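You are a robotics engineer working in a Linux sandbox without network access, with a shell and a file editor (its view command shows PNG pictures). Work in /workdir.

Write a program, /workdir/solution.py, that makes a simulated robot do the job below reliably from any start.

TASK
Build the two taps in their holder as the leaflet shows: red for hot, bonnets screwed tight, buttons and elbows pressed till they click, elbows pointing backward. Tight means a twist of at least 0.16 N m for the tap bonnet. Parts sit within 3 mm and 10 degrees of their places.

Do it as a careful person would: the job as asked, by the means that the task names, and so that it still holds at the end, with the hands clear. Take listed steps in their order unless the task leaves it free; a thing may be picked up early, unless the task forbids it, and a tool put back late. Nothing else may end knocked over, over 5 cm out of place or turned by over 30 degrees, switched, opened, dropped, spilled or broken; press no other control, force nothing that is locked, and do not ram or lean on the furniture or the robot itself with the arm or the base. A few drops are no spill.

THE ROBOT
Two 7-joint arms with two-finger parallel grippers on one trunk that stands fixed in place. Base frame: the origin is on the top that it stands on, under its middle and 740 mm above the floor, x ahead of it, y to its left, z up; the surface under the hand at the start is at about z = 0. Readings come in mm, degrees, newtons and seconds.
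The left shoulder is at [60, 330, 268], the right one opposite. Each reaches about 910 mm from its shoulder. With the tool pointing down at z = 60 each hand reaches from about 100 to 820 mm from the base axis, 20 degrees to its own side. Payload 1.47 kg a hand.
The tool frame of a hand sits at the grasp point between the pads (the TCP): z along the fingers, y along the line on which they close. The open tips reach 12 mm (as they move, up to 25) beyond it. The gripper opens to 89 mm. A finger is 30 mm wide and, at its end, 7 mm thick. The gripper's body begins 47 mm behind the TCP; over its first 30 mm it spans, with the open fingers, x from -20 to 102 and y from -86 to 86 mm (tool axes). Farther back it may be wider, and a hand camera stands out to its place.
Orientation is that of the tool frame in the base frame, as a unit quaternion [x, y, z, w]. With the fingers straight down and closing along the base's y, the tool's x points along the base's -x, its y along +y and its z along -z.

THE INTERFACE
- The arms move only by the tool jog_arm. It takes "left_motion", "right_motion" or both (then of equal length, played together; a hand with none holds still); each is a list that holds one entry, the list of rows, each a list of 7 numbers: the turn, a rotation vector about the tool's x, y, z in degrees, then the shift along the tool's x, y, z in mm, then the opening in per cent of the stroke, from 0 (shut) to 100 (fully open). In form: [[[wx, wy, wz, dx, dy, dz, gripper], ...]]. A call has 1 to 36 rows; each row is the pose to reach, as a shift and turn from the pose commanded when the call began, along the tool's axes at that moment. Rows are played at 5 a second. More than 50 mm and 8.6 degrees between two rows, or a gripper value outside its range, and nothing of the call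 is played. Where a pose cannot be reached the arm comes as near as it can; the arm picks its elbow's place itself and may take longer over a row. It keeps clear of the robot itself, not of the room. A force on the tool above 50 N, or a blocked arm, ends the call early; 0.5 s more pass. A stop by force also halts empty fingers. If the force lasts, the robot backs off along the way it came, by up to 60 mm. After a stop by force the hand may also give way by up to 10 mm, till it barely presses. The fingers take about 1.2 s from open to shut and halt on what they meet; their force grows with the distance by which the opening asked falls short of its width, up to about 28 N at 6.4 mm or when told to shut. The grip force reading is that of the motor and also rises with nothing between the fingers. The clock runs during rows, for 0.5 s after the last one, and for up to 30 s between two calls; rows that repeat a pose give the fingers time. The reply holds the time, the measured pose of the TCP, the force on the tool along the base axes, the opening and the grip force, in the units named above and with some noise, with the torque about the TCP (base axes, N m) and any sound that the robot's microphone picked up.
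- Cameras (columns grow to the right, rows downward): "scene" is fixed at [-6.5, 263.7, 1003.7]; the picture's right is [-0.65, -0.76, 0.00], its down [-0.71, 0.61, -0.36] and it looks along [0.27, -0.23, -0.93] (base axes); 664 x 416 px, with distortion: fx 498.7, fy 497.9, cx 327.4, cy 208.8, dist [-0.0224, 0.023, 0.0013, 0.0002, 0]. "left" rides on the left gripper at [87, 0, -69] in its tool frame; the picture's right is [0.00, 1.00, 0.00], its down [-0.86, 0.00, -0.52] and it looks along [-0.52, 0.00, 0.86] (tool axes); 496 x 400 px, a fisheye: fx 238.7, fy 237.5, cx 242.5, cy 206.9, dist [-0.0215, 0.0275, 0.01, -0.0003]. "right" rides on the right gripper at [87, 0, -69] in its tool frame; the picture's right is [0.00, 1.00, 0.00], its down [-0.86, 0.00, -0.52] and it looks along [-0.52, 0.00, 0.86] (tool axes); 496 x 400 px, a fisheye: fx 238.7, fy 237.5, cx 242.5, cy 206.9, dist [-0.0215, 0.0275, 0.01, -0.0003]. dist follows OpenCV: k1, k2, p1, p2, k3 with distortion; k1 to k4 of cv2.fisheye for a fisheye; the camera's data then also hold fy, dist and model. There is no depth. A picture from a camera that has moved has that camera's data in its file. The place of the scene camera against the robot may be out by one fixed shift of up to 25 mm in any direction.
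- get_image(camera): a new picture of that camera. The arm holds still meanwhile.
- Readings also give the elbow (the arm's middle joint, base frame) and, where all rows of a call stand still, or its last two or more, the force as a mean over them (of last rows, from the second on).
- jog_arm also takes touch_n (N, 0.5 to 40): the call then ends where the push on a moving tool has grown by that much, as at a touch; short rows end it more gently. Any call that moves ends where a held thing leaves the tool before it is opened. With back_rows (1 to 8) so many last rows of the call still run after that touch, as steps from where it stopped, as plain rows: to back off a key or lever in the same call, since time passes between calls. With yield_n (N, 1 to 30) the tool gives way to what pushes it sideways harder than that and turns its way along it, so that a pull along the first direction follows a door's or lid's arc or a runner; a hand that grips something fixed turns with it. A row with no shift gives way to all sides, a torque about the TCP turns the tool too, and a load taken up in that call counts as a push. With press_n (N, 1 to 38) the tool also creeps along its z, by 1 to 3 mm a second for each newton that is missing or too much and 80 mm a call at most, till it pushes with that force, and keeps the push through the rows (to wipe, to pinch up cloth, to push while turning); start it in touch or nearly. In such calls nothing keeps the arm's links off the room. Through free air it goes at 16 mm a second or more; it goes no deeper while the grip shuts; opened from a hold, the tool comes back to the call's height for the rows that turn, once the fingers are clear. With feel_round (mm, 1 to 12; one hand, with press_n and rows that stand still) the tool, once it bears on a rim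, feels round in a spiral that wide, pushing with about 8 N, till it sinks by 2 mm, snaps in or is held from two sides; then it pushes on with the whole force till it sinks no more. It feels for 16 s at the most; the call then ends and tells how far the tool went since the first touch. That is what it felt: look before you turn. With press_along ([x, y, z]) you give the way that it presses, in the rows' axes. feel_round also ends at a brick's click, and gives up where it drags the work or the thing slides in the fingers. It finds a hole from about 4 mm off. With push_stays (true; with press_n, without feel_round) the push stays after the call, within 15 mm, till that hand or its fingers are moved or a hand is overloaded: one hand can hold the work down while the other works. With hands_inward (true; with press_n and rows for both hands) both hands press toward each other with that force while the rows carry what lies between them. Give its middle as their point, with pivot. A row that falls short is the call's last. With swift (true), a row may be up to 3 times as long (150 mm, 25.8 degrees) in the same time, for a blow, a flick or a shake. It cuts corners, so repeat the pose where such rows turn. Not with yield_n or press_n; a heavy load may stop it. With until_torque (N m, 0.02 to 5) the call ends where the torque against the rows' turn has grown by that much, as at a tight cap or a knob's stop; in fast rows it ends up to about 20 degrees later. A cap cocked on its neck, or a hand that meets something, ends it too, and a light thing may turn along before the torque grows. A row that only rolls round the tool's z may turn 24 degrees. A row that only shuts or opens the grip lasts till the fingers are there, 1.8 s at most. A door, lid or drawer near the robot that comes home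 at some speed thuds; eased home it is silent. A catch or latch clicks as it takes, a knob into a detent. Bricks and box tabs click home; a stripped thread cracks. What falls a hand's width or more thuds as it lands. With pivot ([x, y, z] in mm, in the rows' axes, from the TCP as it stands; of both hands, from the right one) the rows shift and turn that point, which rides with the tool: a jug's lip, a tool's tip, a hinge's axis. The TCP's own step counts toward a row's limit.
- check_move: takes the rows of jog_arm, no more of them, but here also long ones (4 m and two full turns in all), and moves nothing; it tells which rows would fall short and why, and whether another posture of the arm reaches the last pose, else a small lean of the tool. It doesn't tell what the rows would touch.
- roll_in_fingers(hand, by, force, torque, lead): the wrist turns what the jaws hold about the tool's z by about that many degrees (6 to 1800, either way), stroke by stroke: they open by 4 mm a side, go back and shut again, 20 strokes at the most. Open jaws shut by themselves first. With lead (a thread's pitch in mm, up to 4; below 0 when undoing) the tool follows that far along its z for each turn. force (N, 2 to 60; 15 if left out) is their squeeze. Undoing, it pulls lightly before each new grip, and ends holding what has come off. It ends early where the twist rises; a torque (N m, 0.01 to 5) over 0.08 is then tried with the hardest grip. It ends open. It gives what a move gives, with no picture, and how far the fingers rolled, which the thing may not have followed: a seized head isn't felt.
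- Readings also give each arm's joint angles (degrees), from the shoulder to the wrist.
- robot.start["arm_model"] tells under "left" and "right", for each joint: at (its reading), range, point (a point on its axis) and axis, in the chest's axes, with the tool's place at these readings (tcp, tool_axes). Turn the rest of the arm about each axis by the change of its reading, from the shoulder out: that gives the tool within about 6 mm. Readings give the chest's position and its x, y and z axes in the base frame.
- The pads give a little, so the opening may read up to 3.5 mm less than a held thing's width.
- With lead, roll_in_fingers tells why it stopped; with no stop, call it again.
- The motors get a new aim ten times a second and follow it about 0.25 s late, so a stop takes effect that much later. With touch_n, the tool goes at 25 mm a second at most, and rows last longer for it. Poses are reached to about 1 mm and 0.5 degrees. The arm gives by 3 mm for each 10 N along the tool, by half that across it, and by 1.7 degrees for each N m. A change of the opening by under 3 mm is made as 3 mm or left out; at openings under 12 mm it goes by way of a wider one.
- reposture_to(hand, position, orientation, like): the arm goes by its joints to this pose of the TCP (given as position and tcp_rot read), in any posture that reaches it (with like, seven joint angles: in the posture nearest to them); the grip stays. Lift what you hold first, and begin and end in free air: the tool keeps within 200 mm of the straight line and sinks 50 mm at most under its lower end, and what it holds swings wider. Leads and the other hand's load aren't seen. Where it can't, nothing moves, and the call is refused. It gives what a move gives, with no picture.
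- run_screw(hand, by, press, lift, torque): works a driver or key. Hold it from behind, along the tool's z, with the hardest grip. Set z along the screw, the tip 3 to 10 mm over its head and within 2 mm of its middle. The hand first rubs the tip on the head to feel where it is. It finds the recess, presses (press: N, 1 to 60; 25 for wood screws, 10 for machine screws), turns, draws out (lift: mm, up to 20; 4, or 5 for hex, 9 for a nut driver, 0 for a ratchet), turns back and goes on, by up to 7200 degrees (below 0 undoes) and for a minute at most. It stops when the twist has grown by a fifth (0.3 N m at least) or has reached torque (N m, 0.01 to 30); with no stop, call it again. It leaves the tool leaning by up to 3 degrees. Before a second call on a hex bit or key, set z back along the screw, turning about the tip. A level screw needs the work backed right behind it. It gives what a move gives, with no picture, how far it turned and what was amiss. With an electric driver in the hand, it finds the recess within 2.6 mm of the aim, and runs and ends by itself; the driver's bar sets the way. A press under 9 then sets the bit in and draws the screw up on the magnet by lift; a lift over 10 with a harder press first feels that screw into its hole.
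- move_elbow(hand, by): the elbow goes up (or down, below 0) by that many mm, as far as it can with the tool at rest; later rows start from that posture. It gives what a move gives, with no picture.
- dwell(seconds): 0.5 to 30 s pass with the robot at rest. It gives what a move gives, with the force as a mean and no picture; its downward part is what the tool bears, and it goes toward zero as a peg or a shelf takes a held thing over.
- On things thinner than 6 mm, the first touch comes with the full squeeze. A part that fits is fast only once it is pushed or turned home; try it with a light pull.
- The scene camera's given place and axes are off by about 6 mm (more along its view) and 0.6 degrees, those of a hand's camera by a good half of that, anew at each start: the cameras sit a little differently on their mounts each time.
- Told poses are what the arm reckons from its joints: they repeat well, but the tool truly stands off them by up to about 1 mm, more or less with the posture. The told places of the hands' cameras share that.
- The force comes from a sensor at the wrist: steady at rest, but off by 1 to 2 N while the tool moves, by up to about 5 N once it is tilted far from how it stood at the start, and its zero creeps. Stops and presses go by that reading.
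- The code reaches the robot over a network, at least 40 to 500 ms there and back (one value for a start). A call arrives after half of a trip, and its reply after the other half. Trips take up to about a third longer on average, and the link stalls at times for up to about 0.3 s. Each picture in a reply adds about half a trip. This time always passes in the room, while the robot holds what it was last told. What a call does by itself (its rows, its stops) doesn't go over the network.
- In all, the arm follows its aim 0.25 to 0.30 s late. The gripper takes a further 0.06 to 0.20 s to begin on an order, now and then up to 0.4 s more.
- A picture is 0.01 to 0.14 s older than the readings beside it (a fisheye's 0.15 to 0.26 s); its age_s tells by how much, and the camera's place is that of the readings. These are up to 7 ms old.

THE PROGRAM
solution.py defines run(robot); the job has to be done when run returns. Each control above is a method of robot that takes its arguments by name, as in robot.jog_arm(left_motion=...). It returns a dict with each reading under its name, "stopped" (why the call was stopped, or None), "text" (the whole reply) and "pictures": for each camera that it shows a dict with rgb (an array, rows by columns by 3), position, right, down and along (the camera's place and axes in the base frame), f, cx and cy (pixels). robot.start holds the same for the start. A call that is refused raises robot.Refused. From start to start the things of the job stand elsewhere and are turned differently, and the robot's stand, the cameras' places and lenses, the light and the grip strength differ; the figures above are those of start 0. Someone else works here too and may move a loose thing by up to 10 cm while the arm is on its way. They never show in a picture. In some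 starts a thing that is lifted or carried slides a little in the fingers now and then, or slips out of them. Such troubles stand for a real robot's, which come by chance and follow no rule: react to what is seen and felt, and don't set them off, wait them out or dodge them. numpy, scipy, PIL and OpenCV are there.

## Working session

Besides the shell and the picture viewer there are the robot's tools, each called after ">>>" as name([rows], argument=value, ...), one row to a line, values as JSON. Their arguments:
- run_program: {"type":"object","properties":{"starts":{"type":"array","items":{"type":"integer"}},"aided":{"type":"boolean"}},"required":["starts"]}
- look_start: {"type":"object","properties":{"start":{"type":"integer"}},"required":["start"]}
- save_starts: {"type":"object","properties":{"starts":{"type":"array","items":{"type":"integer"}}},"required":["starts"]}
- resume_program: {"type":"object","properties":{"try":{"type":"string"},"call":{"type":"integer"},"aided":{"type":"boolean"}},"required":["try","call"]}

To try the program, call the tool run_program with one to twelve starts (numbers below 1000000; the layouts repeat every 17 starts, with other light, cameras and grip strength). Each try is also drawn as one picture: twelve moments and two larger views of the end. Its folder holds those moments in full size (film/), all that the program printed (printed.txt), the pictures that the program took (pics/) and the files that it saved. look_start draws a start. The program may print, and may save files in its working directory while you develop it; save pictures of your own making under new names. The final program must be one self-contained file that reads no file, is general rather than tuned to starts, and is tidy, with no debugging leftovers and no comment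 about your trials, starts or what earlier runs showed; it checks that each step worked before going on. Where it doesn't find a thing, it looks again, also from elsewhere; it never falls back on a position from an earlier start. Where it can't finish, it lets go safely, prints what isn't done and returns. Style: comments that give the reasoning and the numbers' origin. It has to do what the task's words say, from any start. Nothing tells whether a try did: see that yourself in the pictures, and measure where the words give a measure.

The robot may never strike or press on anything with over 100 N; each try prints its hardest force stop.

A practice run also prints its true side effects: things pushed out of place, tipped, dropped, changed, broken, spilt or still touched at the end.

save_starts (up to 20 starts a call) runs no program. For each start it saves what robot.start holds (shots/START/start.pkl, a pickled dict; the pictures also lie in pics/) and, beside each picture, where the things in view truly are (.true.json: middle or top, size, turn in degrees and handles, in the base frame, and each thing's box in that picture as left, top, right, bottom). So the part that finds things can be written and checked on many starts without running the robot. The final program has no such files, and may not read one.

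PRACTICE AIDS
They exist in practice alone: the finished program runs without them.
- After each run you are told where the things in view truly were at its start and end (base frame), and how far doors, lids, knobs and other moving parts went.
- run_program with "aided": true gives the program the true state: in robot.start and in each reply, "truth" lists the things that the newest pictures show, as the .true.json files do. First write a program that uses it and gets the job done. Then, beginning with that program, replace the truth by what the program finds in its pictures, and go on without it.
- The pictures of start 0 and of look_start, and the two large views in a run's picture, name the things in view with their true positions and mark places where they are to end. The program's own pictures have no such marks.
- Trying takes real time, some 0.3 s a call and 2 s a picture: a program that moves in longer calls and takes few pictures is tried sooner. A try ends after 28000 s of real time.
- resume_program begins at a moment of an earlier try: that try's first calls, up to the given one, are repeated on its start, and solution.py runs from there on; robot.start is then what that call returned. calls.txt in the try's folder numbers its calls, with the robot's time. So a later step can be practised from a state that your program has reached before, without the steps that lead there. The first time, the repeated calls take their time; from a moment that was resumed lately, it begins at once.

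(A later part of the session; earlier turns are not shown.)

```bash
cd /workdir && cat dev.py && cat src/80_job.py
```

```text
"""Development harness: logs to log.txt, compares with truth, saves state for resuming."""
import sys,pickle,time,copy,traceback,glob,os,functools
import tap
from tap import *
np.set_printoptions(precision=1,suppress=True,linewidth=220)
class G: n=0; t=0; truth=[]; job=None; shots=[]; f=None; reply={}
def log(*a):
    if G.f is None: G.f=open('log.txt','w')
    print(f'{G.n:4d}',*a,file=G.f,flush=True)
class Proxy:
    def __init__(s,r): s._r=r; s.start=r.start; s.Refused=r.Refused
    def __getattr__(s,k):
        f=getattr(s._r,k)
        def call(**kw):
            G.n+=1
            try: r=f(**kw)
            except s.Refused as e: log('REFUSED',k,str(e)[:200]); raise
            G.t=r.get('t',G.t); G.reply=r
            if r.get('truth'): t=r['truth']; G.truth=t.get('things',t) if isinstance(t,dict) else t
            if r.get('stopped') or r.get('heard'):
                side='left' if 'left_motion' in kw or kw.get('hand')=='left' else 'right'
                log('   *',k,(r.get('stopped') or '')[:70],r.get('heard') or '',r.get(side+'_contact_force'))
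            return r
        return call
def true(kind,p):
    c=[t for t in G.truth if kind in t['name']]
    return min(c,key=lambda t:np.linalg.norm(np.array(t['centre'])-p)) if c else None
def centre(part):
    z={'plunger':23,'bonnet':12,'block':28,'elbow':13.5}.get(part.kind,part.shape.middle[2])
    return placed(part.T,np.array([22.5*(part.kind=='block')+8*(part.kind=='elbow'),0,z]))
def vs(part,R=np.eye(3)):
    t=true(part.kind,part.middle)
    return '' if t is None else f"true-est {(np.array(t['centre'])-centre(part))@R} tilt {t['tilt']}/{np.degrees(np.arccos(part.T[2,2].clip(-1,1))):.0f}"
def wrapf(owner,name,after=None,before=None):
    f=getattr(owner,name)
    @functools.wraps(f)
    def g(*a,**k):
        if before: before(*a,**k)
        try: r=f(*a,**k)
        except Trouble as e:
            if not getattr(e,'told',0): e.told=1; log('TROUBLE in',name,e)
            raise
        if after: after(r,*a,**k)
        return r
    setattr(owner,name,g)
lean=lambda T:round(np.degrees(np.arcsin(T[2,0].clip(-1,1))))
def shot_after(r,s,*a):
    m=copy.copy(s); m.rgb=None; m.n=G.n; s.n=G.n; G.shots.append(m)
Part.__getstate__=lambda s:{k:v for k,v in s.__dict__.items() if k!='shape'}
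def _set(s,d): s.__dict__.update(d); s.shape=SHAPES[s.kind]
Part.__setstate__=_set
def save(job,kind,tap_):
    k=len(job.done); log(f'==== {k} {kind} {tap_} t{G.t:.0f} cpu{time.process_time():.0f}')
    b=copy.copy(job.bench); b.fixed=None
    if not os.path.exists('clutter.pkl'): pickle.dump([c.astype(np.float32) for c in b.clutter],open('clutter.pkl','wb'))
    b.clutter=None
    arms=[{a:v for a,v in A.__dict__.items() if a not in('robot','other')} for A in job.arms]
    pickle.dump((G.n,b,arms,{a:v for a,v in job.__dict__.items() if a not in('robot','arms','bench')}),open(f'state{k:02d}.pkl','wb'))
    pickle.dump(G.shots,open('shots.pkl','wb'))
def load(folder,k,robot=None):
    n,b,arms,rest=pickle.load(open(f'{folder}/state{k:02d}.pkl','rb'))
    job=Job.__new__(Job); job.__dict__.update(rest); job.robot=robot; job.arms=[]
    for d in arms:
        A=Arm.__new__(Arm); A.__dict__.update(d); A.robot=robot; job.arms.append(A)
    job.arms[0].other,job.arms[1].other=job.arms[::-1]
    fresh=Bench(job.arms)
    for a,v in fresh.__dict__.items(): b.__dict__.setdefault(a,v)
    b.fixed=fresh.fixed; b.clutter=[c.astype(float) for c in pickle.load(open(f'{folder}/clutter.pkl','rb'))]; job.bench=b
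    return n,job
def shots(folder,a=0,b=10**9):
    out=[]
    files=sorted((f for f in glob.glob(f'{folder}/pics/*.png') if not os.path.basename(f).startswith('000')),key=lambda f:int(os.path.basename(f).split('_')[0]))
    meta=pickle.load(open(f'{folder}/shots.pkl','rb'))
    for s,f in zip(meta,files[len(files)-len(meta):]):
        if a<=s.n<=b:
            s.rgb=cv2.imread(f)[...,::-1].astype(np.float32); out.append(s)
    return out
def hook():
    wrapf(Shot,'__init__',shot_after)
    wrapf(Job,'fit',before=save)
    wrapf(Arm,'reposture',lambda r,A,q:r or log('   repost failed',A.side,A.q.round(),q.round()))
    wrapf(Arm,'travel')
    wrapf(tap,'calibrate',lambda r,arm,sh:log('cal',arm.side,len(sh),round(r,2),arm.mount,arm.holder[:3,3]))
    wrapf(tap,'survey',lambda r,arms,b:log('found',sorted((p.kind[:4]+p.colour[0]) for p in b.loose),[round(float(s.score),2) for s in b.specks if s.score>.2]))
    wrapf(tap,'look_round',lambda r,arm,b,p,d,c,R:len(r)<c and log(' views',len(r),'of',c))
    wrapf(tap,'inspect',lambda r,arm,b,p,R:log(' inspect',arm.side,p.kind,p.middle,'GONE' if r is None else f'score {r.score:.2f} moved {r.middle-p.middle} {vs(r)}'))
    wrapf(tap,'search',lambda r,arms,b,p:log(' search',p,[(q.kind,q.middle.round()) for q in b.loose]))
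    wrapf(tap,'pick',lambda r,arm,g,room:log(' picked',arm.side,'lean',lean(g.pick),'w',round(g.worth,1),'width',arm.width,'grip at',placed(g.held,np.mean(GRIPS[g.part.kind][:2])*Z)))
    wrapf(tap,'put_down',lambda r,arm,g,T,room:log(' put down',T[:3,3]))
    wrapf(tap,'has_slid',lambda r,arm,g:log(' in hand',r[0],r[1],round(r[2],2),'w',arm.width,'lean',lean(arm.pose),vs(Part(g.part.kind,g.part.colour,arm.pose@g.held),arm.pose[:3,:3])))
    def at_let(arm,g):
        T=np.linalg.inv(arm.holder)@arm.pose@g.held; log(' let go at',T[:3,3],'F',arm.force,'w',arm.width)
    wrapf(tap,'let_go',before=at_let)
    for n in('insert','carry','find','upright'): wrapf(tap,n)
    wrapf(Job,'sits',lambda r,job,k,t:r is None and log(' NOT SEATED'))
    wrapf(tap,'press',lambda r,arm,T,m,room:log(' press',r))
    def looked(r,job,kind,tp):
        p=r; H=np.linalg.inv(job.arm.holder); T=None if p is None else H@p.T
        log(' look',kind,'block',job.block[:3,3],rotvec(job.block[:3,:3]),'part',None if p is None else f'{T[:3,3]} rot {rotvec(T[:3,:3])} score {p.score:.2f} {vs(p)}','stem',job.stems.get(tp) if kind in('plunger','spring','washer') else '')
    wrapf(Job,'look',looked)
    wrapf(Job,'screw',lambda r,job,tp,h:log(' screwed',r))
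    wrapf(Job,'aim_elbow',lambda r,job,tp,spin:log(' turned elbow',round(spin)))
def finish():
    log(f'END t{G.t:.0f} cpu{time.process_time():.0f}'); pickle.dump(G.shots,open('shots.pkl','wb'))
def run(robot):
    hook()
    try: tap.run(Proxy(robot))
    except Exception: log(traceback.format_exc()); print('CRASH',traceback.format_exc()[-150:])
    finish()
def resume(robot,folder,k,last=15):
    hook(); robot=Proxy(robot); G.n,job=load('/workdir/runs/'+folder,k,robot)
    try:
        for step in STEPS[k:last]: job.fit(*step)
        print('done')
    except Trouble as e: print('Stopped',e)
    except Exception: log(traceback.format_exc()); print('CRASH',traceback.format_exc()[-150:])
    try: job.clear_hands()
    finally: finish()


# ---------------------------------------------------------------- the job

# The leaflet's steps; all but the first are done for both taps.
STEPS = [("block", "white")] + [(kind, colour) for kind in ("seal", "plunger", "spring", "washer", "bonnet", "button", "elbow")
                                for colour in SIDES]
# How high a part's lower end stands over the holder's foot in the finished tap.
HOME = {"block": 10, "seal": 38, "plunger": 50, "spring": 55, "washer": 69.5, "bonnet": 56, "button": 88, "elbow": 50.3}
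COLOURS = {"block": "white", "seal": "orange", "spring": "steel", "washer": "brass", "bonnet": "white"}
TWIST = 0.28   # N m; well over the 0.16 asked for, and under half of what the thread bears


class Job:
    def __init__(self, robot):
        self.robot = robot
        self.arms = [Arm(robot, side) for side in ("left", "right")]
        for arm, other in (self.arms, self.arms[::-1]):
            arm.other = other
        self.bench = Bench(self.arms)
        # The block and the tops of the stems have play. Where they were last seen is kept in the holder's frame.
        self.block, self.stems = pose(p=PLATE * Z), {}
        self.done = []

    @property
    def arm(self):
        """The arm that is out."""
        return min(self.arms, key=lambda arm: arm.parked)

    def seat(self, kind, tap, arm=None):
        """The frame under a part's place, level with the holder's foot: on the map, or as an arm finds it."""
        point = np.array([POST * (kind == "elbow"), SPACING * SIDES.get(tap, 0), 50])
        if arm is None or kind == "block":
            return (arm or self.bench).holder @ pose(p=point * (1, 1, 0))
        return arm.holder @ pose(turn(Z, heading(self.block[:3, 0])), placed(self.block, point) * (1, 1, 0))

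    def part(self, kind, tap, height, arm=None):
        return Part(kind, COLOURS.get(kind, tap), shifted(self.seat(kind, tap, arm), height * Z))

    def bring(self, kind, tap):
        """Finds a part, takes it to its seat, with a stop on the way if need be, and lets go of it there."""
        bench, seat = self.bench, self.seat(kind, tap)
        for _ in range(3):
            part, best = find(kind, tap, seat, self.arms, bench)
            arm, grip = best.arm, best.grip
            pick(arm, grip, bench.room())
            bench.forget(part)
            room = bench.room()
            try:
                if best.stop is None:
                    target = self.seat(kind, tap, arm)
                    entry = placed(arm.holder, self.stems[tap]) if kind in ("spring", "washer", "bonnet") else target[:3, 3]
                    return insert(arm, grip, seat, target, entry, room)
                put_down(arm, grip, best.stop, room)
                bench.loose.append(Part(kind, part.colour, best.stop, 1.0))
            except Trouble:
                arm.wait()
                if holds(arm, grip):
                    put_down(arm, grip, part.T, room)
                    bench.loose.append(part)
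                    arm.barred.append(grip.pick)
                    raise
                place = (arm.pose @ grip.held)[:3, 3]
                let_go(arm, grip)
                # What is lost over the seat may have fallen into it.
                if np.linalg.norm((place - seat[:3, 3])[:2]) < 20:
                    return
                bench.missed.append((kind, place))
                raise
        raise Trouble("it cannot be taken to its place")

    def look(self, kind, tap):
        """Looks at the block and at a part that should stand on it; gives the part as seen."""
        arm = self.arm
        point = shifted(self.seat(kind, tap), 60 * Z)[:3, 3]
        shots = look_round(arm, self.bench, point, 150, 3, arm.pose[:3, :3])
        if len(shots) < 2:
            arm = arm.other
            shots = look_round(arm, self.bench, point, 150, 3, tool_axes(heading(point - arm.foot) + 90 * arm.sign))
        part = self.part(kind, tap, SEATS[kind][1], arm)
        if kind in ("bonnet", "button", "elbow"):
            poses = np.array([self.part(kind, tap, height, arm).T @ pose(turn(Z, spin))
                              for height in np.arange(HOME[kind], SEATS[kind][1] + 4, 1.5)
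                              for spin in ([0] if part.shape.round else range(0, 360, 8))])
            part = match(kind, part.colour, poses, shots, 1.2, 1.2)[0]
        others = [self.part(*step, HOME[step[0]], arm) for step in self.done if step[0] in ("bonnet", "button", "elbow")]
        block = refine(Part("block", "white", arm.holder @ self.block), shots, tilt=0.5, rise=0.5,
                       among=others + [part] * (kind in ("bonnet", "button", "elbow")))
        local = np.linalg.inv(arm.holder) @ block.T
        if block.score > 0.3 and np.linalg.norm(local[:3, 3] - PLATE * Z) < 2.5 and np.linalg.norm(rotvec(local[:3, :3])) < 3:
            self.block = local
        elif kind != "block":
            raise Trouble("the block does not sit in its holder")
        if kind in ("plunger", "spring", "washer"):
            chamber = Part("chamber", "white", shifted(self.seat(kind, tap, arm), PLATE * Z))
            plunger = refine(self.part("plunger", tap, HOME["plunger"], arm), shots, tilt=2, rise=3,
                             among=[chamber] + [part] * (kind == "washer"))
            self.stems[tap] = placed(np.linalg.inv(arm.holder) @ plunger.T, plunger.shape.height * Z)
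            return plunger if kind == "plunger" else refine(part, shots, tilt=3, rise=3, among=[plunger])
        if kind == "seal":
            # Deep in the chamber it shows only by its colour, which must not reach up the wall.
            tints = [(shot, shot.tints(["orange"])[..., 0]) for shot in shots]
            face, mouth = placed(part.T, tube(5, 12, 12, 2)), placed(part.T, tube(9, 28, 28, 1))
            part.score = max(float(shot.sample(shot.project(face)[None], tint).mean()) for shot, tint in tints)
            for shot, tint in tints:
                wall = mouth[np.linalg.norm(shot.at_height(shot.project(mouth), part.T[2, 3] + 12) - face.mean(0), axis=1) > 11.5]
                if len(wall) > 15:
                    part.score -= float(shot.sample(shot.project(wall)[None], tint).mean())
            return part
        return block if kind == "block" else refine(part, shots, tilt=3, rise=3)

    def sits(self, kind, tap):
        """The part's pose on its seat, if it is seen to stand there, loose or home; else None."""
        part = self.look(kind, tap)
        if kind == "seal" and part.score < 0:
            # It has jammed askew in the mouth, where flat fingertips set it straight.
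            self.push(kind, tap, SEATS[kind][0], 6)
            part = self.look(kind, tap)
        off = np.linalg.inv(self.seat(kind, tap, self.arm)) @ part.T
        if (part.score > (0.1 if kind == "spring" else 0.3) and HOME[kind] - 2.5 < off[2, 3] < SEATS[kind][1] + 3
                and np.hypot(*off[:2, 3]) < 3 and off[2, 2] > 0.99):
            return off
        return None

    def over(self, kind, tap, height):
        return {arm: shifted(self.seat(kind, tap, arm), height * Z)[:3, 3] for arm in self.arms}

    def screw(self, tap, height):
        """Screws a bonnet down a turn at a time; the hand drifts as it rolls, so it is centred again for each."""
        room, width = self.bench.room(), GRIPS["bonnet"][2]
        points = self.over("bonnet", tap, height + 7 + reach(width))
        arm, yaw = upright(self.arms, points, range(0, 360, 30), (0, -35, -70, -35, 0, 35, 70), (width, width + 10), room)
        at = pose(tool_axes(yaw), points[arm])
        arm.travel(standing_off(at), room, width + 10)
        # The thread's pitch is 2 mm and it is four turns long.
        stop = None
        for turns in range(7):
            if stop or arm.move(shifted(at, max(-2 * turns, HOME["bonnet"] - height) * Z), step=4, touch_n=TOUCH + 2):
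                break
            stop = arm.read(self.robot.roll_in_fingers(hand=arm.side, by=360, force=25, torque=TWIST, lead=2))["stopped"]
            arm.aim = arm.pose
        arm.move(standing_off(arm.aim), step=10)
        return "torque asked for" in (stop or "")

    def aim_elbow(self, tap, spin):
        """Takes a loose elbow by its top, with the nozzle between the fingers, and turns it by spin."""
        room, spins = self.bench.room(), np.linspace(0, spin, int(abs(spin) / 20) + 2)
        # Held this high, the links of the fingers pass over the buttons.
        points = self.over("elbow", tap, 71 + reach(18))
        nozzle = heading(self.bench.holder[:3, 0]) - spin
        arm, yaw = upright(self.arms, points, (nozzle, nozzle + 180), spins, (18, 28), room)
        at = pose(tool_axes(yaw), points[arm])
        arm.travel(standing_off(at), room, 28)
        if not arm.move(at, step=3, touch_n=TOUCH):
            arm.fingers(0)
            arm.move(*(pose(tool_axes(yaw + spin), points[arm]) for spin in spins[1:]))
            arm.fingers(28)
        arm.move(standing_off(arm.aim), step=10)

    def push(self, kind, tap, top, most):
        """Presses on a part, whose top stands at a height, with no more than a force; tells whether it clicked."""
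        points, room = self.over(kind, tap, top + reach(0)), self.bench.room()
        arm, yaw = upright(self.arms, points, range(0, 360, 30), (0,), (0,), room)
        return press(arm, pose(tool_axes(yaw), points[arm]), most, room)

    def fit(self, kind, tap):
        """One step of the leaflet: it is worked on, and looked at after each go, till it is seen to be done."""
        name = kind if kind == "block" else f"{tap} tap's {kind}"
        brought, fast, troubles = False, False, []
        for arm in self.arms:
            arm.barred = []
        for _ in range(12):
            try:
                if not brought:
                    self.bring(kind, tap)
                    self.bench.fitted.append(self.part(kind, tap, SEATS[kind][1]))
                    brought, fast = True, SEATS[kind][1] == HOME[kind]
                T = self.sits(kind, tap)
                if T is None:
                    brought = False
                    self.bench.missed.append((kind, self.bench.fitted.pop().middle))
                    raise Trouble("it is not on its seat")
                spin = -heading((self.block @ T)[:3, 0]) if kind == "elbow" else 0
                if abs(spin) > (7 if fast else 4):
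                    # Turning an elbow undoes its catch.
                    fast = False
                    self.aim_elbow(tap, spin)
                elif fast and T[2, 3] < HOME[kind] + (1.5 if kind == "bonnet" else 3):
                    self.bench.fitted[-1] = self.part(kind, tap, HOME[kind])
                    return self.done.append((kind, tap))
                elif kind == "bonnet":
                    fast = self.screw(tap, T[2, 3])
                else:
                    # A button clicks at about 10 N and an elbow at about 22; either stands 1 mm higher till then.
                    fast = self.push(kind, tap, HOME[kind] + SHAPES[kind].height + 1, 24 if kind == "button" else 36)
            except Trouble as trouble:
                print(f"The {name}: {trouble}.")
                troubles.append(str(trouble))
                if troubles.count(troubles[-1]) > 4:
                    break
        raise Trouble(f"the {name} could not be fitted")

    def clear_hands(self):
        for arm in self.arms:
            if not arm.parked:
                arm.park(self.bench.room())


def run(robot):
    job = Job(robot)
    try:
        survey(job.arms, job.bench)
        for step in STEPS:
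            job.fit(*step)
        print("Both taps are built.")
    except Trouble as trouble:
        print(f"Stopped: {trouble}. Not done:", ", ".join(f"{kind} ({tap})" for kind, tap in STEPS[len(job.done):]))
    job.clear_hands()
```

```bash
cd /workdir && cat src/10_base.py src/20_camera.py src/25_hand.py
```

```text
import contextlib
import itertools

import cv2
import numpy as np
from scipy import ndimage, optimize, sparse, spatial
from scipy.spatial.transform import Rotation

X, Y, Z = np.eye(3)


class Trouble(Exception):
    """A step did not work out; the caller looks again and may try anew."""


class NoWay(Trouble):
    """An arm cannot get to a pose."""


# ---------------------------------------------------------------- geometry

def unit(v):
    return v / np.maximum(np.linalg.norm(v, axis=-1, keepdims=True), 1e-12)


def turn(axis, degrees):
    return Rotation.from_rotvec(np.asarray(axis, float) * degrees, degrees=True).as_matrix()


def rotvec(R):
    return Rotation.from_matrix(R).as_rotvec(degrees=True)


def heading(v):
    return np.degrees(np.arctan2(v[..., 1], v[..., 0]))


def wrap(degrees):
    return (degrees + 180) % 360 - 180


def pose(R=np.eye(3), p=(0, 0, 0)):
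    T = np.eye(4)
    T[:3, :3], T[:3, 3] = R, p
    return T


def shifted(T, by):
    return pose(T[:3, :3], T[:3, 3] + by)


def placed(T, points):
    """Points of a frame (or of a stack of frames) in the frame above it."""
    return points @ np.swapaxes(T[..., :3, :3], -1, -2) + (T[..., None, :3, 3] if T.ndim > 2 else T[:3, 3])


def tool_axes(yaw, lean=0.0):
    """Fingers down, the camera looking towards yaw; a lean above 0 raises the camera's side."""
    return turn(Z, yaw) @ turn(Y, lean) @ np.diag([-1.0, 1.0, -1.0])


def between(A, B, share):
    R = A[:3, :3] @ turn(rotvec(A[:3, :3].T @ B[:3, :3]), share)
    return pose(R, A[:3, 3] + share * (B[:3, 3] - A[:3, 3]))

# ---------------------------------------------------------------- pictures

CAMERA = np.array([87.0, 0.0, -69.0])   # the hand camera in the tool frame

# The range of hues (degrees) and the least saturation of each strong colour.
HUES = {"red": (-25, 11, 0.36), "orange": (11, 31, 0.42), "brass": (31, 62, 0.42), "blue": (195, 245, 0.42)}
# The mix of red, green and blue that drops from each colour to anything grey, black or white.
DROPS = {"red": (1, -0.6, -0.4), "orange": (1, -0.2, -0.8), "brass": (0.6, 0.4, -1), "blue": (-0.8, -0.2, 1)}
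BRIGHT = np.ones(3) / 3
WHOLE = np.s_[:, :]


class Shot:
    """One picture of a hand camera, with the pose of the tool that took it."""

    def __init__(self, picture, arm):
        self.rgb = picture["rgb"].astype(np.float32)
        self.side, self.tool, self.width = arm.side, arm.pose.copy(), arm.width
        axes = np.array([picture["right"], picture["down"], picture["along"]]).T
        self.told = np.array(picture["position"], float), Rotation.from_matrix(axes).as_matrix()
        self.focal = np.array([picture["f"], picture["fy"]])
        self.middle = np.array([picture["cx"], picture["cy"]])
        self.lens = np.r_[1.0, picture["dist"]][::-1]
        self.mount(arm.mount)
        self.gauge()
        if arm.cast is not None:
            self.cast = arm.cast

    def gauge(self):
        """Bare bench, smooth and nearly grey, fills most of a picture: it shows the colour cast and the grain."""
        bench = np.s_[:220, 60:-60]
        seen = self.rgb[bench][::4, ::4].reshape(-1, 3) + 1
        self.cast = np.clip(np.median(seen / seen.mean(1, keepdims=True), 0), 0.88, 1.12).astype(np.float32)
        self.grain = float(np.median(np.sum(self.slopes(bench) ** 2, 2))) + 1e-6

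    def mount(self, error):
        """Correct the told camera by a shift (mm), a turn (degrees) and a zoom (per cent)."""
        eye, axes = self.told
        self.eye = eye + axes @ error[:3]
        self.axes = axes @ turn(error[3:6], 1)
        self.scale = self.focal * (1 + error[6] / 100)

    def project(self, points):
        q = (points - self.eye) @ self.axes
        r = np.hypot(q[..., 0], q[..., 1]) + 1e-12
        angle = np.arctan2(r, q[..., 2])
        return q[..., :2] * (angle * np.polyval(self.lens, angle ** 2) / r)[..., None] * self.scale + self.middle

    def rays(self, pixels):
        q = (np.asarray(pixels, float) - self.middle) / self.scale
        r = np.linalg.norm(q, axis=-1, keepdims=True) + 1e-12
        angle = r
        for _ in range(6):
            angle = r / np.polyval(self.lens, angle ** 2)
        return np.concatenate([q / r * np.sin(angle), np.cos(angle)], -1) @ self.axes.T

    def at_height(self, pixels, z):
        ray = self.rays(pixels)
        return self.eye + ray * ((z - self.eye[2]) / np.minimum(ray[..., 2:], -1e-3))

    def holds(self, pixels):
        """Whether pixels lie in the picture and in the fisheye's circle."""
        rows, columns = self.rgb.shape[:2]
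        inside = (pixels > 3).all(-1) & (pixels < (columns - 4, rows - 4)).all(-1)
        return inside & (np.linalg.norm(pixels - self.middle, axis=-1) < 1.1 * self.focal[0])

    def sees(self, points):
        """Whether points lie in the picture and are not hidden by the hand itself."""
        seen = self.holds(self.project(points))
        inward = np.linalg.inv(self.tool)
        eye = placed(inward, self.eye)
        ray = np.moveaxis(placed(inward, points) - eye + 1e-9, -1, 0)
        for corners in (*finger_boxes(self.width), *link_boxes(self.width)):
            a, b = ([(corner[k] - eye[k]) / ray[k] for k in range(3)] for corner in corners)
            seen &= np.minimum(a, b).max(0) > np.minimum(np.maximum(a, b).min(0), 0.99)
        return seen

    def trace(self, edges):
        """For edge points in the base frame: their pixels, and the ways along and out of the edge there."""
        uv, along, out = (self.project(edges[:, 0] + nudge) for nudge in (0, 0.1 * edges[:, 1], 0.1 * edges[:, 2]))
        along = unit(along - uv)
        normal = along[:, ::-1] * (1, -1)
        return uv, along, normal * np.sign(np.sum(normal * (out - uv), 1))[:, None]

    def sample(self, pixels, image=None, how=cv2.INTER_LINEAR):
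        # OpenCV takes no more than 32767 rows at once.
        return np.concatenate([cv2.remap(self.rgb if image is None else image, uv[..., 0], uv[..., 1], how, borderMode=cv2.BORDER_REPLICATE)
                               for uv in np.array_split(pixels.astype(np.float32), len(pixels) // 30000 + 1)])

    def light(self, window=WHOLE):
        """The logarithm of the brightness, in which an edge is as strong in shadow as in light."""
        return np.log(self.rgb[window].mean(2) + 25)

    def slopes(self, window=WHOLE):
        return np.dstack(np.gradient(cv2.GaussianBlur(self.light(window), (0, 0), 0.8))[::-1])

    def texture(self, blur, window=WHOLE):
        """The squared slopes round each pixel: two numbers for their direction, at twice its angle, and their sum."""
        u, v = np.moveaxis(self.slopes(window), 2, 0)
        return cv2.GaussianBlur(np.dstack([u * u - v * v, 2 * u * v, u * u + v * v]), (0, 0), blur)

    def spots(self, blur, window=WHOLE):
        """How much slope there is in all directions at once, as small round things have and straight edges have not."""
        texture = self.texture(blur, window)
        return np.log1p((texture[..., 2] - np.hypot(texture[..., 0], texture[..., 1])) / (2 * self.grain))

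    def tints(self, colours, window=WHOLE):
        """From 0 to 1, how surely each pixel has each of the colours, whatever the light on it."""
        smooth = cv2.GaussianBlur(self.rgb[window], (0, 0), 0.7) / self.cast
        hue, saturation, value = np.moveaxis(cv2.cvtColor(smooth, cv2.COLOR_RGB2HSV), 2, 0)
        strength = saturation * value / (value + 8)
        return np.dstack([((hue - low) % 360 < high - low) * np.clip((strength - least) / 0.2 + 0.5, 0, 1)
                          for low, high, least in map(HUES.get, colours)])

    def blobs(self, colour):
        """The outlines of the patches of one of the strong colours."""
        mask = (self.tints([colour])[..., 0] > 0.5).astype(np.uint8)
        outlines = cv2.findContours(mask, cv2.RETR_EXTERNAL, cv2.CHAIN_APPROX_NONE)[0]
        return [outline[:, 0].astype(float) for outline in outlines if len(outline) > 12]


# ---------------------------------------------------------------- fitting shapes to edges
#
# An edge point is four vectors: its place, the edge's direction, the way out of the shape, and the
# mix of red, green and blue that drops along that way (all zero: any change counts).

def ring(middle, radius, drop, count=48):
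    angle = np.arange(count)[:, None] * 2 * np.pi / count
    out = X * np.cos(angle) + Y * np.sin(angle)
    return np.stack([middle + radius * out, np.cross(Z, out), out, np.tile(drop, (count, 1))], 1)


def line(a, b, out, drop, count):
    share = (np.arange(count)[:, None] + 1) / (count + 1)
    return np.stack([a + (b - a) * share, *(np.tile(v, (count, 1)) for v in (unit(b - a), out, drop))], 1)


def carried(T, edges):
    """The places and directions of edge points in the frame above T, which may be one frame for each."""
    edges = edges[:, :3] @ np.swapaxes(T[..., :3, :3], -1, -2)
    edges[:, 0] += T[..., :3, 3]
    return edges


def find_edges(shot, T, edges, reach):
    """Searches across each edge; gives the pixel found, the way out in the picture and a trust from 0 to 1."""
    uv, along, normal = shot.trace(carried(T, edges))
    offsets = np.arange(-reach - 2, reach + 2.01, 0.25)
    track = uv[:, None] + normal[:, None] * offsets[:, None]
    profile = np.mean([shot.sample(track + along[:, None] * k, how=cv2.INTER_CUBIC) for k in (-1, 0, 1)], 0)
    slope = -4 * ndimage.gaussian_filter1d(profile, 2, axis=1, order=1)
    drop = edges[:, 3]
    slope = np.where(drop.any(1)[:, None], np.sum(slope * drop[:, None], 2), np.abs(slope).mean(2))
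    peaks = (slope >= np.roll(slope, 1, 1)) & (slope >= np.roll(slope, -1, 1)) & (np.abs(offsets) <= reach)
    score = np.where(peaks, slope * (1 - 0.5 * (offsets / reach) ** 2), 0)
    row, best = np.arange(len(edges)), np.clip(score.argmax(1), 1, len(offsets) - 2)
    a, b, c = (slope[row, best + k] for k in (-1, 0, 1))
    offset = np.clip(offsets[best] + 0.125 * (a - c) / np.minimum(a - 2 * b + c, -1e-6), -reach, reach)
    # The grain gives slopes of about 2 grey levels a pixel; 8 is an edge for sure.
    return uv + normal * offset[:, None], normal, np.clip(score[row, best] / 8, 0, 1) ** 2


def adjust(place, edges, spread, shots, reaches):
    """Robust least squares of a shape's edges in several pictures.

    place(x, shot) is the shape's pose for the unknowns x, which are 0 give or take spread;
    edges(eye) lists its edge points as seen from eye. Gives x and the share of edges that agree.
    """
    x, stiffness = np.zeros(len(spread)), 1 / np.square(spread)
    for reach in reaches:
        seen = []
        for shot in shots:
            T = place(x, shot)
            points = edges(placed(np.linalg.inv(T), shot.eye))
            points = points[shot.sees(placed(T, points[:, 0]))]
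            if len(points):
                seen.append((shot, points[:, 0], *find_edges(shot, T, points, reach)))
        if not seen:
            return x, 0.0

        def misses(x):
            parts = []
            for shot, points, found, normal, _ in seen:
                points = placed(place(x, shot), points)
                parts.append(np.sum((shot.project(points) - found) * normal, 1))
            return np.concatenate(parts)

        trust, miss = np.concatenate([entry[-1] for entry in seen]), misses(x)
        J = np.array([(misses(x + 0.01 * e) - miss) / 0.01 for e in np.eye(len(x))]).T
        step = np.zeros(len(x))
        for k in range(8):
            weight = trust / (1 + ((miss + J @ step) / max(0.4, reach * 0.6 ** k)) ** 2)
            step = -np.linalg.solve(J.T @ (J * weight[:, None]) + np.diag(stiffness), J.T @ (weight * miss) + stiffness * x)
        x = x + step
    return x, float(np.mean((np.abs(misses(x)) < 1) & (trust > 0.25)))



# ---------------------------------------------------------------- the hand and the room

PAD = 15.0   # half the width of a finger


def box(low, high, step):
    """Points on the faces of a box."""
    axes = [np.linspace(a, b, int(np.ceil(abs(b - a) / step)) + 1) for a, b in zip(low, high)]
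    points = np.stack(np.meshgrid(*axes), -1).reshape(-1, 3)
    return points[(np.isclose(points, low) | np.isclose(points, high)).any(1)]


def tube(radius, low, high, step, middle=(0, 0)):
    """Points on the wall and the ends of an upright cylinder."""
    angle = np.linspace(0, 2 * np.pi, int(2 * np.pi * radius / step) + 6, endpoint=False)
    circle = np.c_[np.cos(angle), np.sin(angle), np.zeros(len(angle))]
    rings = [(radius, z) for z in np.linspace(low, high, int((high - low) / step) + 2)]
    rings += [(r, z) for r in np.arange(0, radius, step) for z in (low, high)]
    return np.concatenate([circle * r + (*middle, z) for r, z in rings])


def reach(width):
    """How far the fingertips stand beyond the TCP; they swing on an arc as they open."""
    return float(np.interp(width, (0, 8, 27, 36, 52.7, 70.7, 88.7), (24.4, 25.1, 25.1, 24.5, 22.4, 18.3, 12.4)))


def finger_boxes(width):
    gap, tip = width / 2, reach(width)
    boxes = np.array([((-PAD, gap, tip - 40), (PAD, gap + 7, tip)), ((-12, gap + 7, tip - 40), (12, gap + 14, tip - 7))])
    return np.r_[boxes, boxes * (1, -1, 1)]


def finger_points(*widths):
    """Points on the ends and the narrow sides of the fingers; only those can be the lowest."""
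    clouds = []
    for corners in np.concatenate([finger_boxes(width) for width in widths]):
        cloud = box(*corners, 3.5)
        clouds.append(cloud[(cloud[:, 2] == corners[1, 2]) | (np.abs(cloud[:, 0]) == corners[1, 0])])
    return np.concatenate(clouds)


def link_boxes(width):
    """The links that carry the fingers, and the gripper's body."""
    gap, tip = width / 2, reach(width)
    links = np.array([((-15, gap, tip - 55), (15, gap + 23, tip - 39)), ((-15, gap + 20, tip - 65), (15, gap + 36, tip - 45)),
                      ((-15, 40, -75), (15, min(gap + 49, 86), tip - 52))])
    return np.r_[links, links * (1, -1, 1), [((-32, -54, -150), (32, 54, -47))]]


def hand_points(width):
    """The hand behind the fingers, with the camera, its bracket and the box opposite."""
    rest = [((32, -12, -120), (76, 12, -80)), ((72, -20, -100), (112, 20, -55)), ((-58, -18, -120), (-32, 18, -72))]
    return np.concatenate([box(*corners, 14) for corners in (*link_boxes(width), *rest)])


class Room:
    """How high things stand on the bench, by the square millimetre, and the same grown sideways."""

    CORNER, SIZE = (-250, -1000), (1100, 2000)
    MARGINS = (1, 2, 3, 5, 8, 14, 25)

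    def __init__(self, clouds):
        points, heights = np.concatenate(clouds), np.zeros(self.SIZE, np.float32)
        np.maximum.at(heights.reshape(-1), self.cells(points), points[:, 2].astype(np.float32))
        self.grown = {}
        for margin in range(1, self.MARGINS[-1] + 1):
            # Squares and crosses in turn grow a point into an octagon.
            shape = cv2.MORPH_RECT if margin % 2 else cv2.MORPH_CROSS
            heights = cv2.dilate(heights, cv2.getStructuringElement(shape, (3, 3)))
            if margin in self.MARGINS:
                self.grown[margin] = heights

    def cells(self, points):
        i, j = ((points[..., k] + (0.5 - self.CORNER[k])).astype(np.int32).clip(0, self.SIZE[k] - 1) for k in (0, 1))
        return i * self.SIZE[1] + j

    def headroom(self, points, margin):
        """For each set of points, the least height above what stands within the margin of them."""
        return (points[..., 2] - self.grown[margin].take(self.cells(points))).min(-1)

    def headrooms(self, points):
        """The same for all margins, along the last axis."""
        cells = self.cells(points)
        return np.stack([(points[..., 2] - heights.take(cells)).min(-1) for heights in self.grown.values()], -1)

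    def widest(self, headrooms, above):
        """The widest margin that leaves that much headroom."""
        return ((headrooms > above) * self.MARGINS).max(-1)

    def elbowroom(self, points, above):
        return self.widest(self.headrooms(points), above)
```

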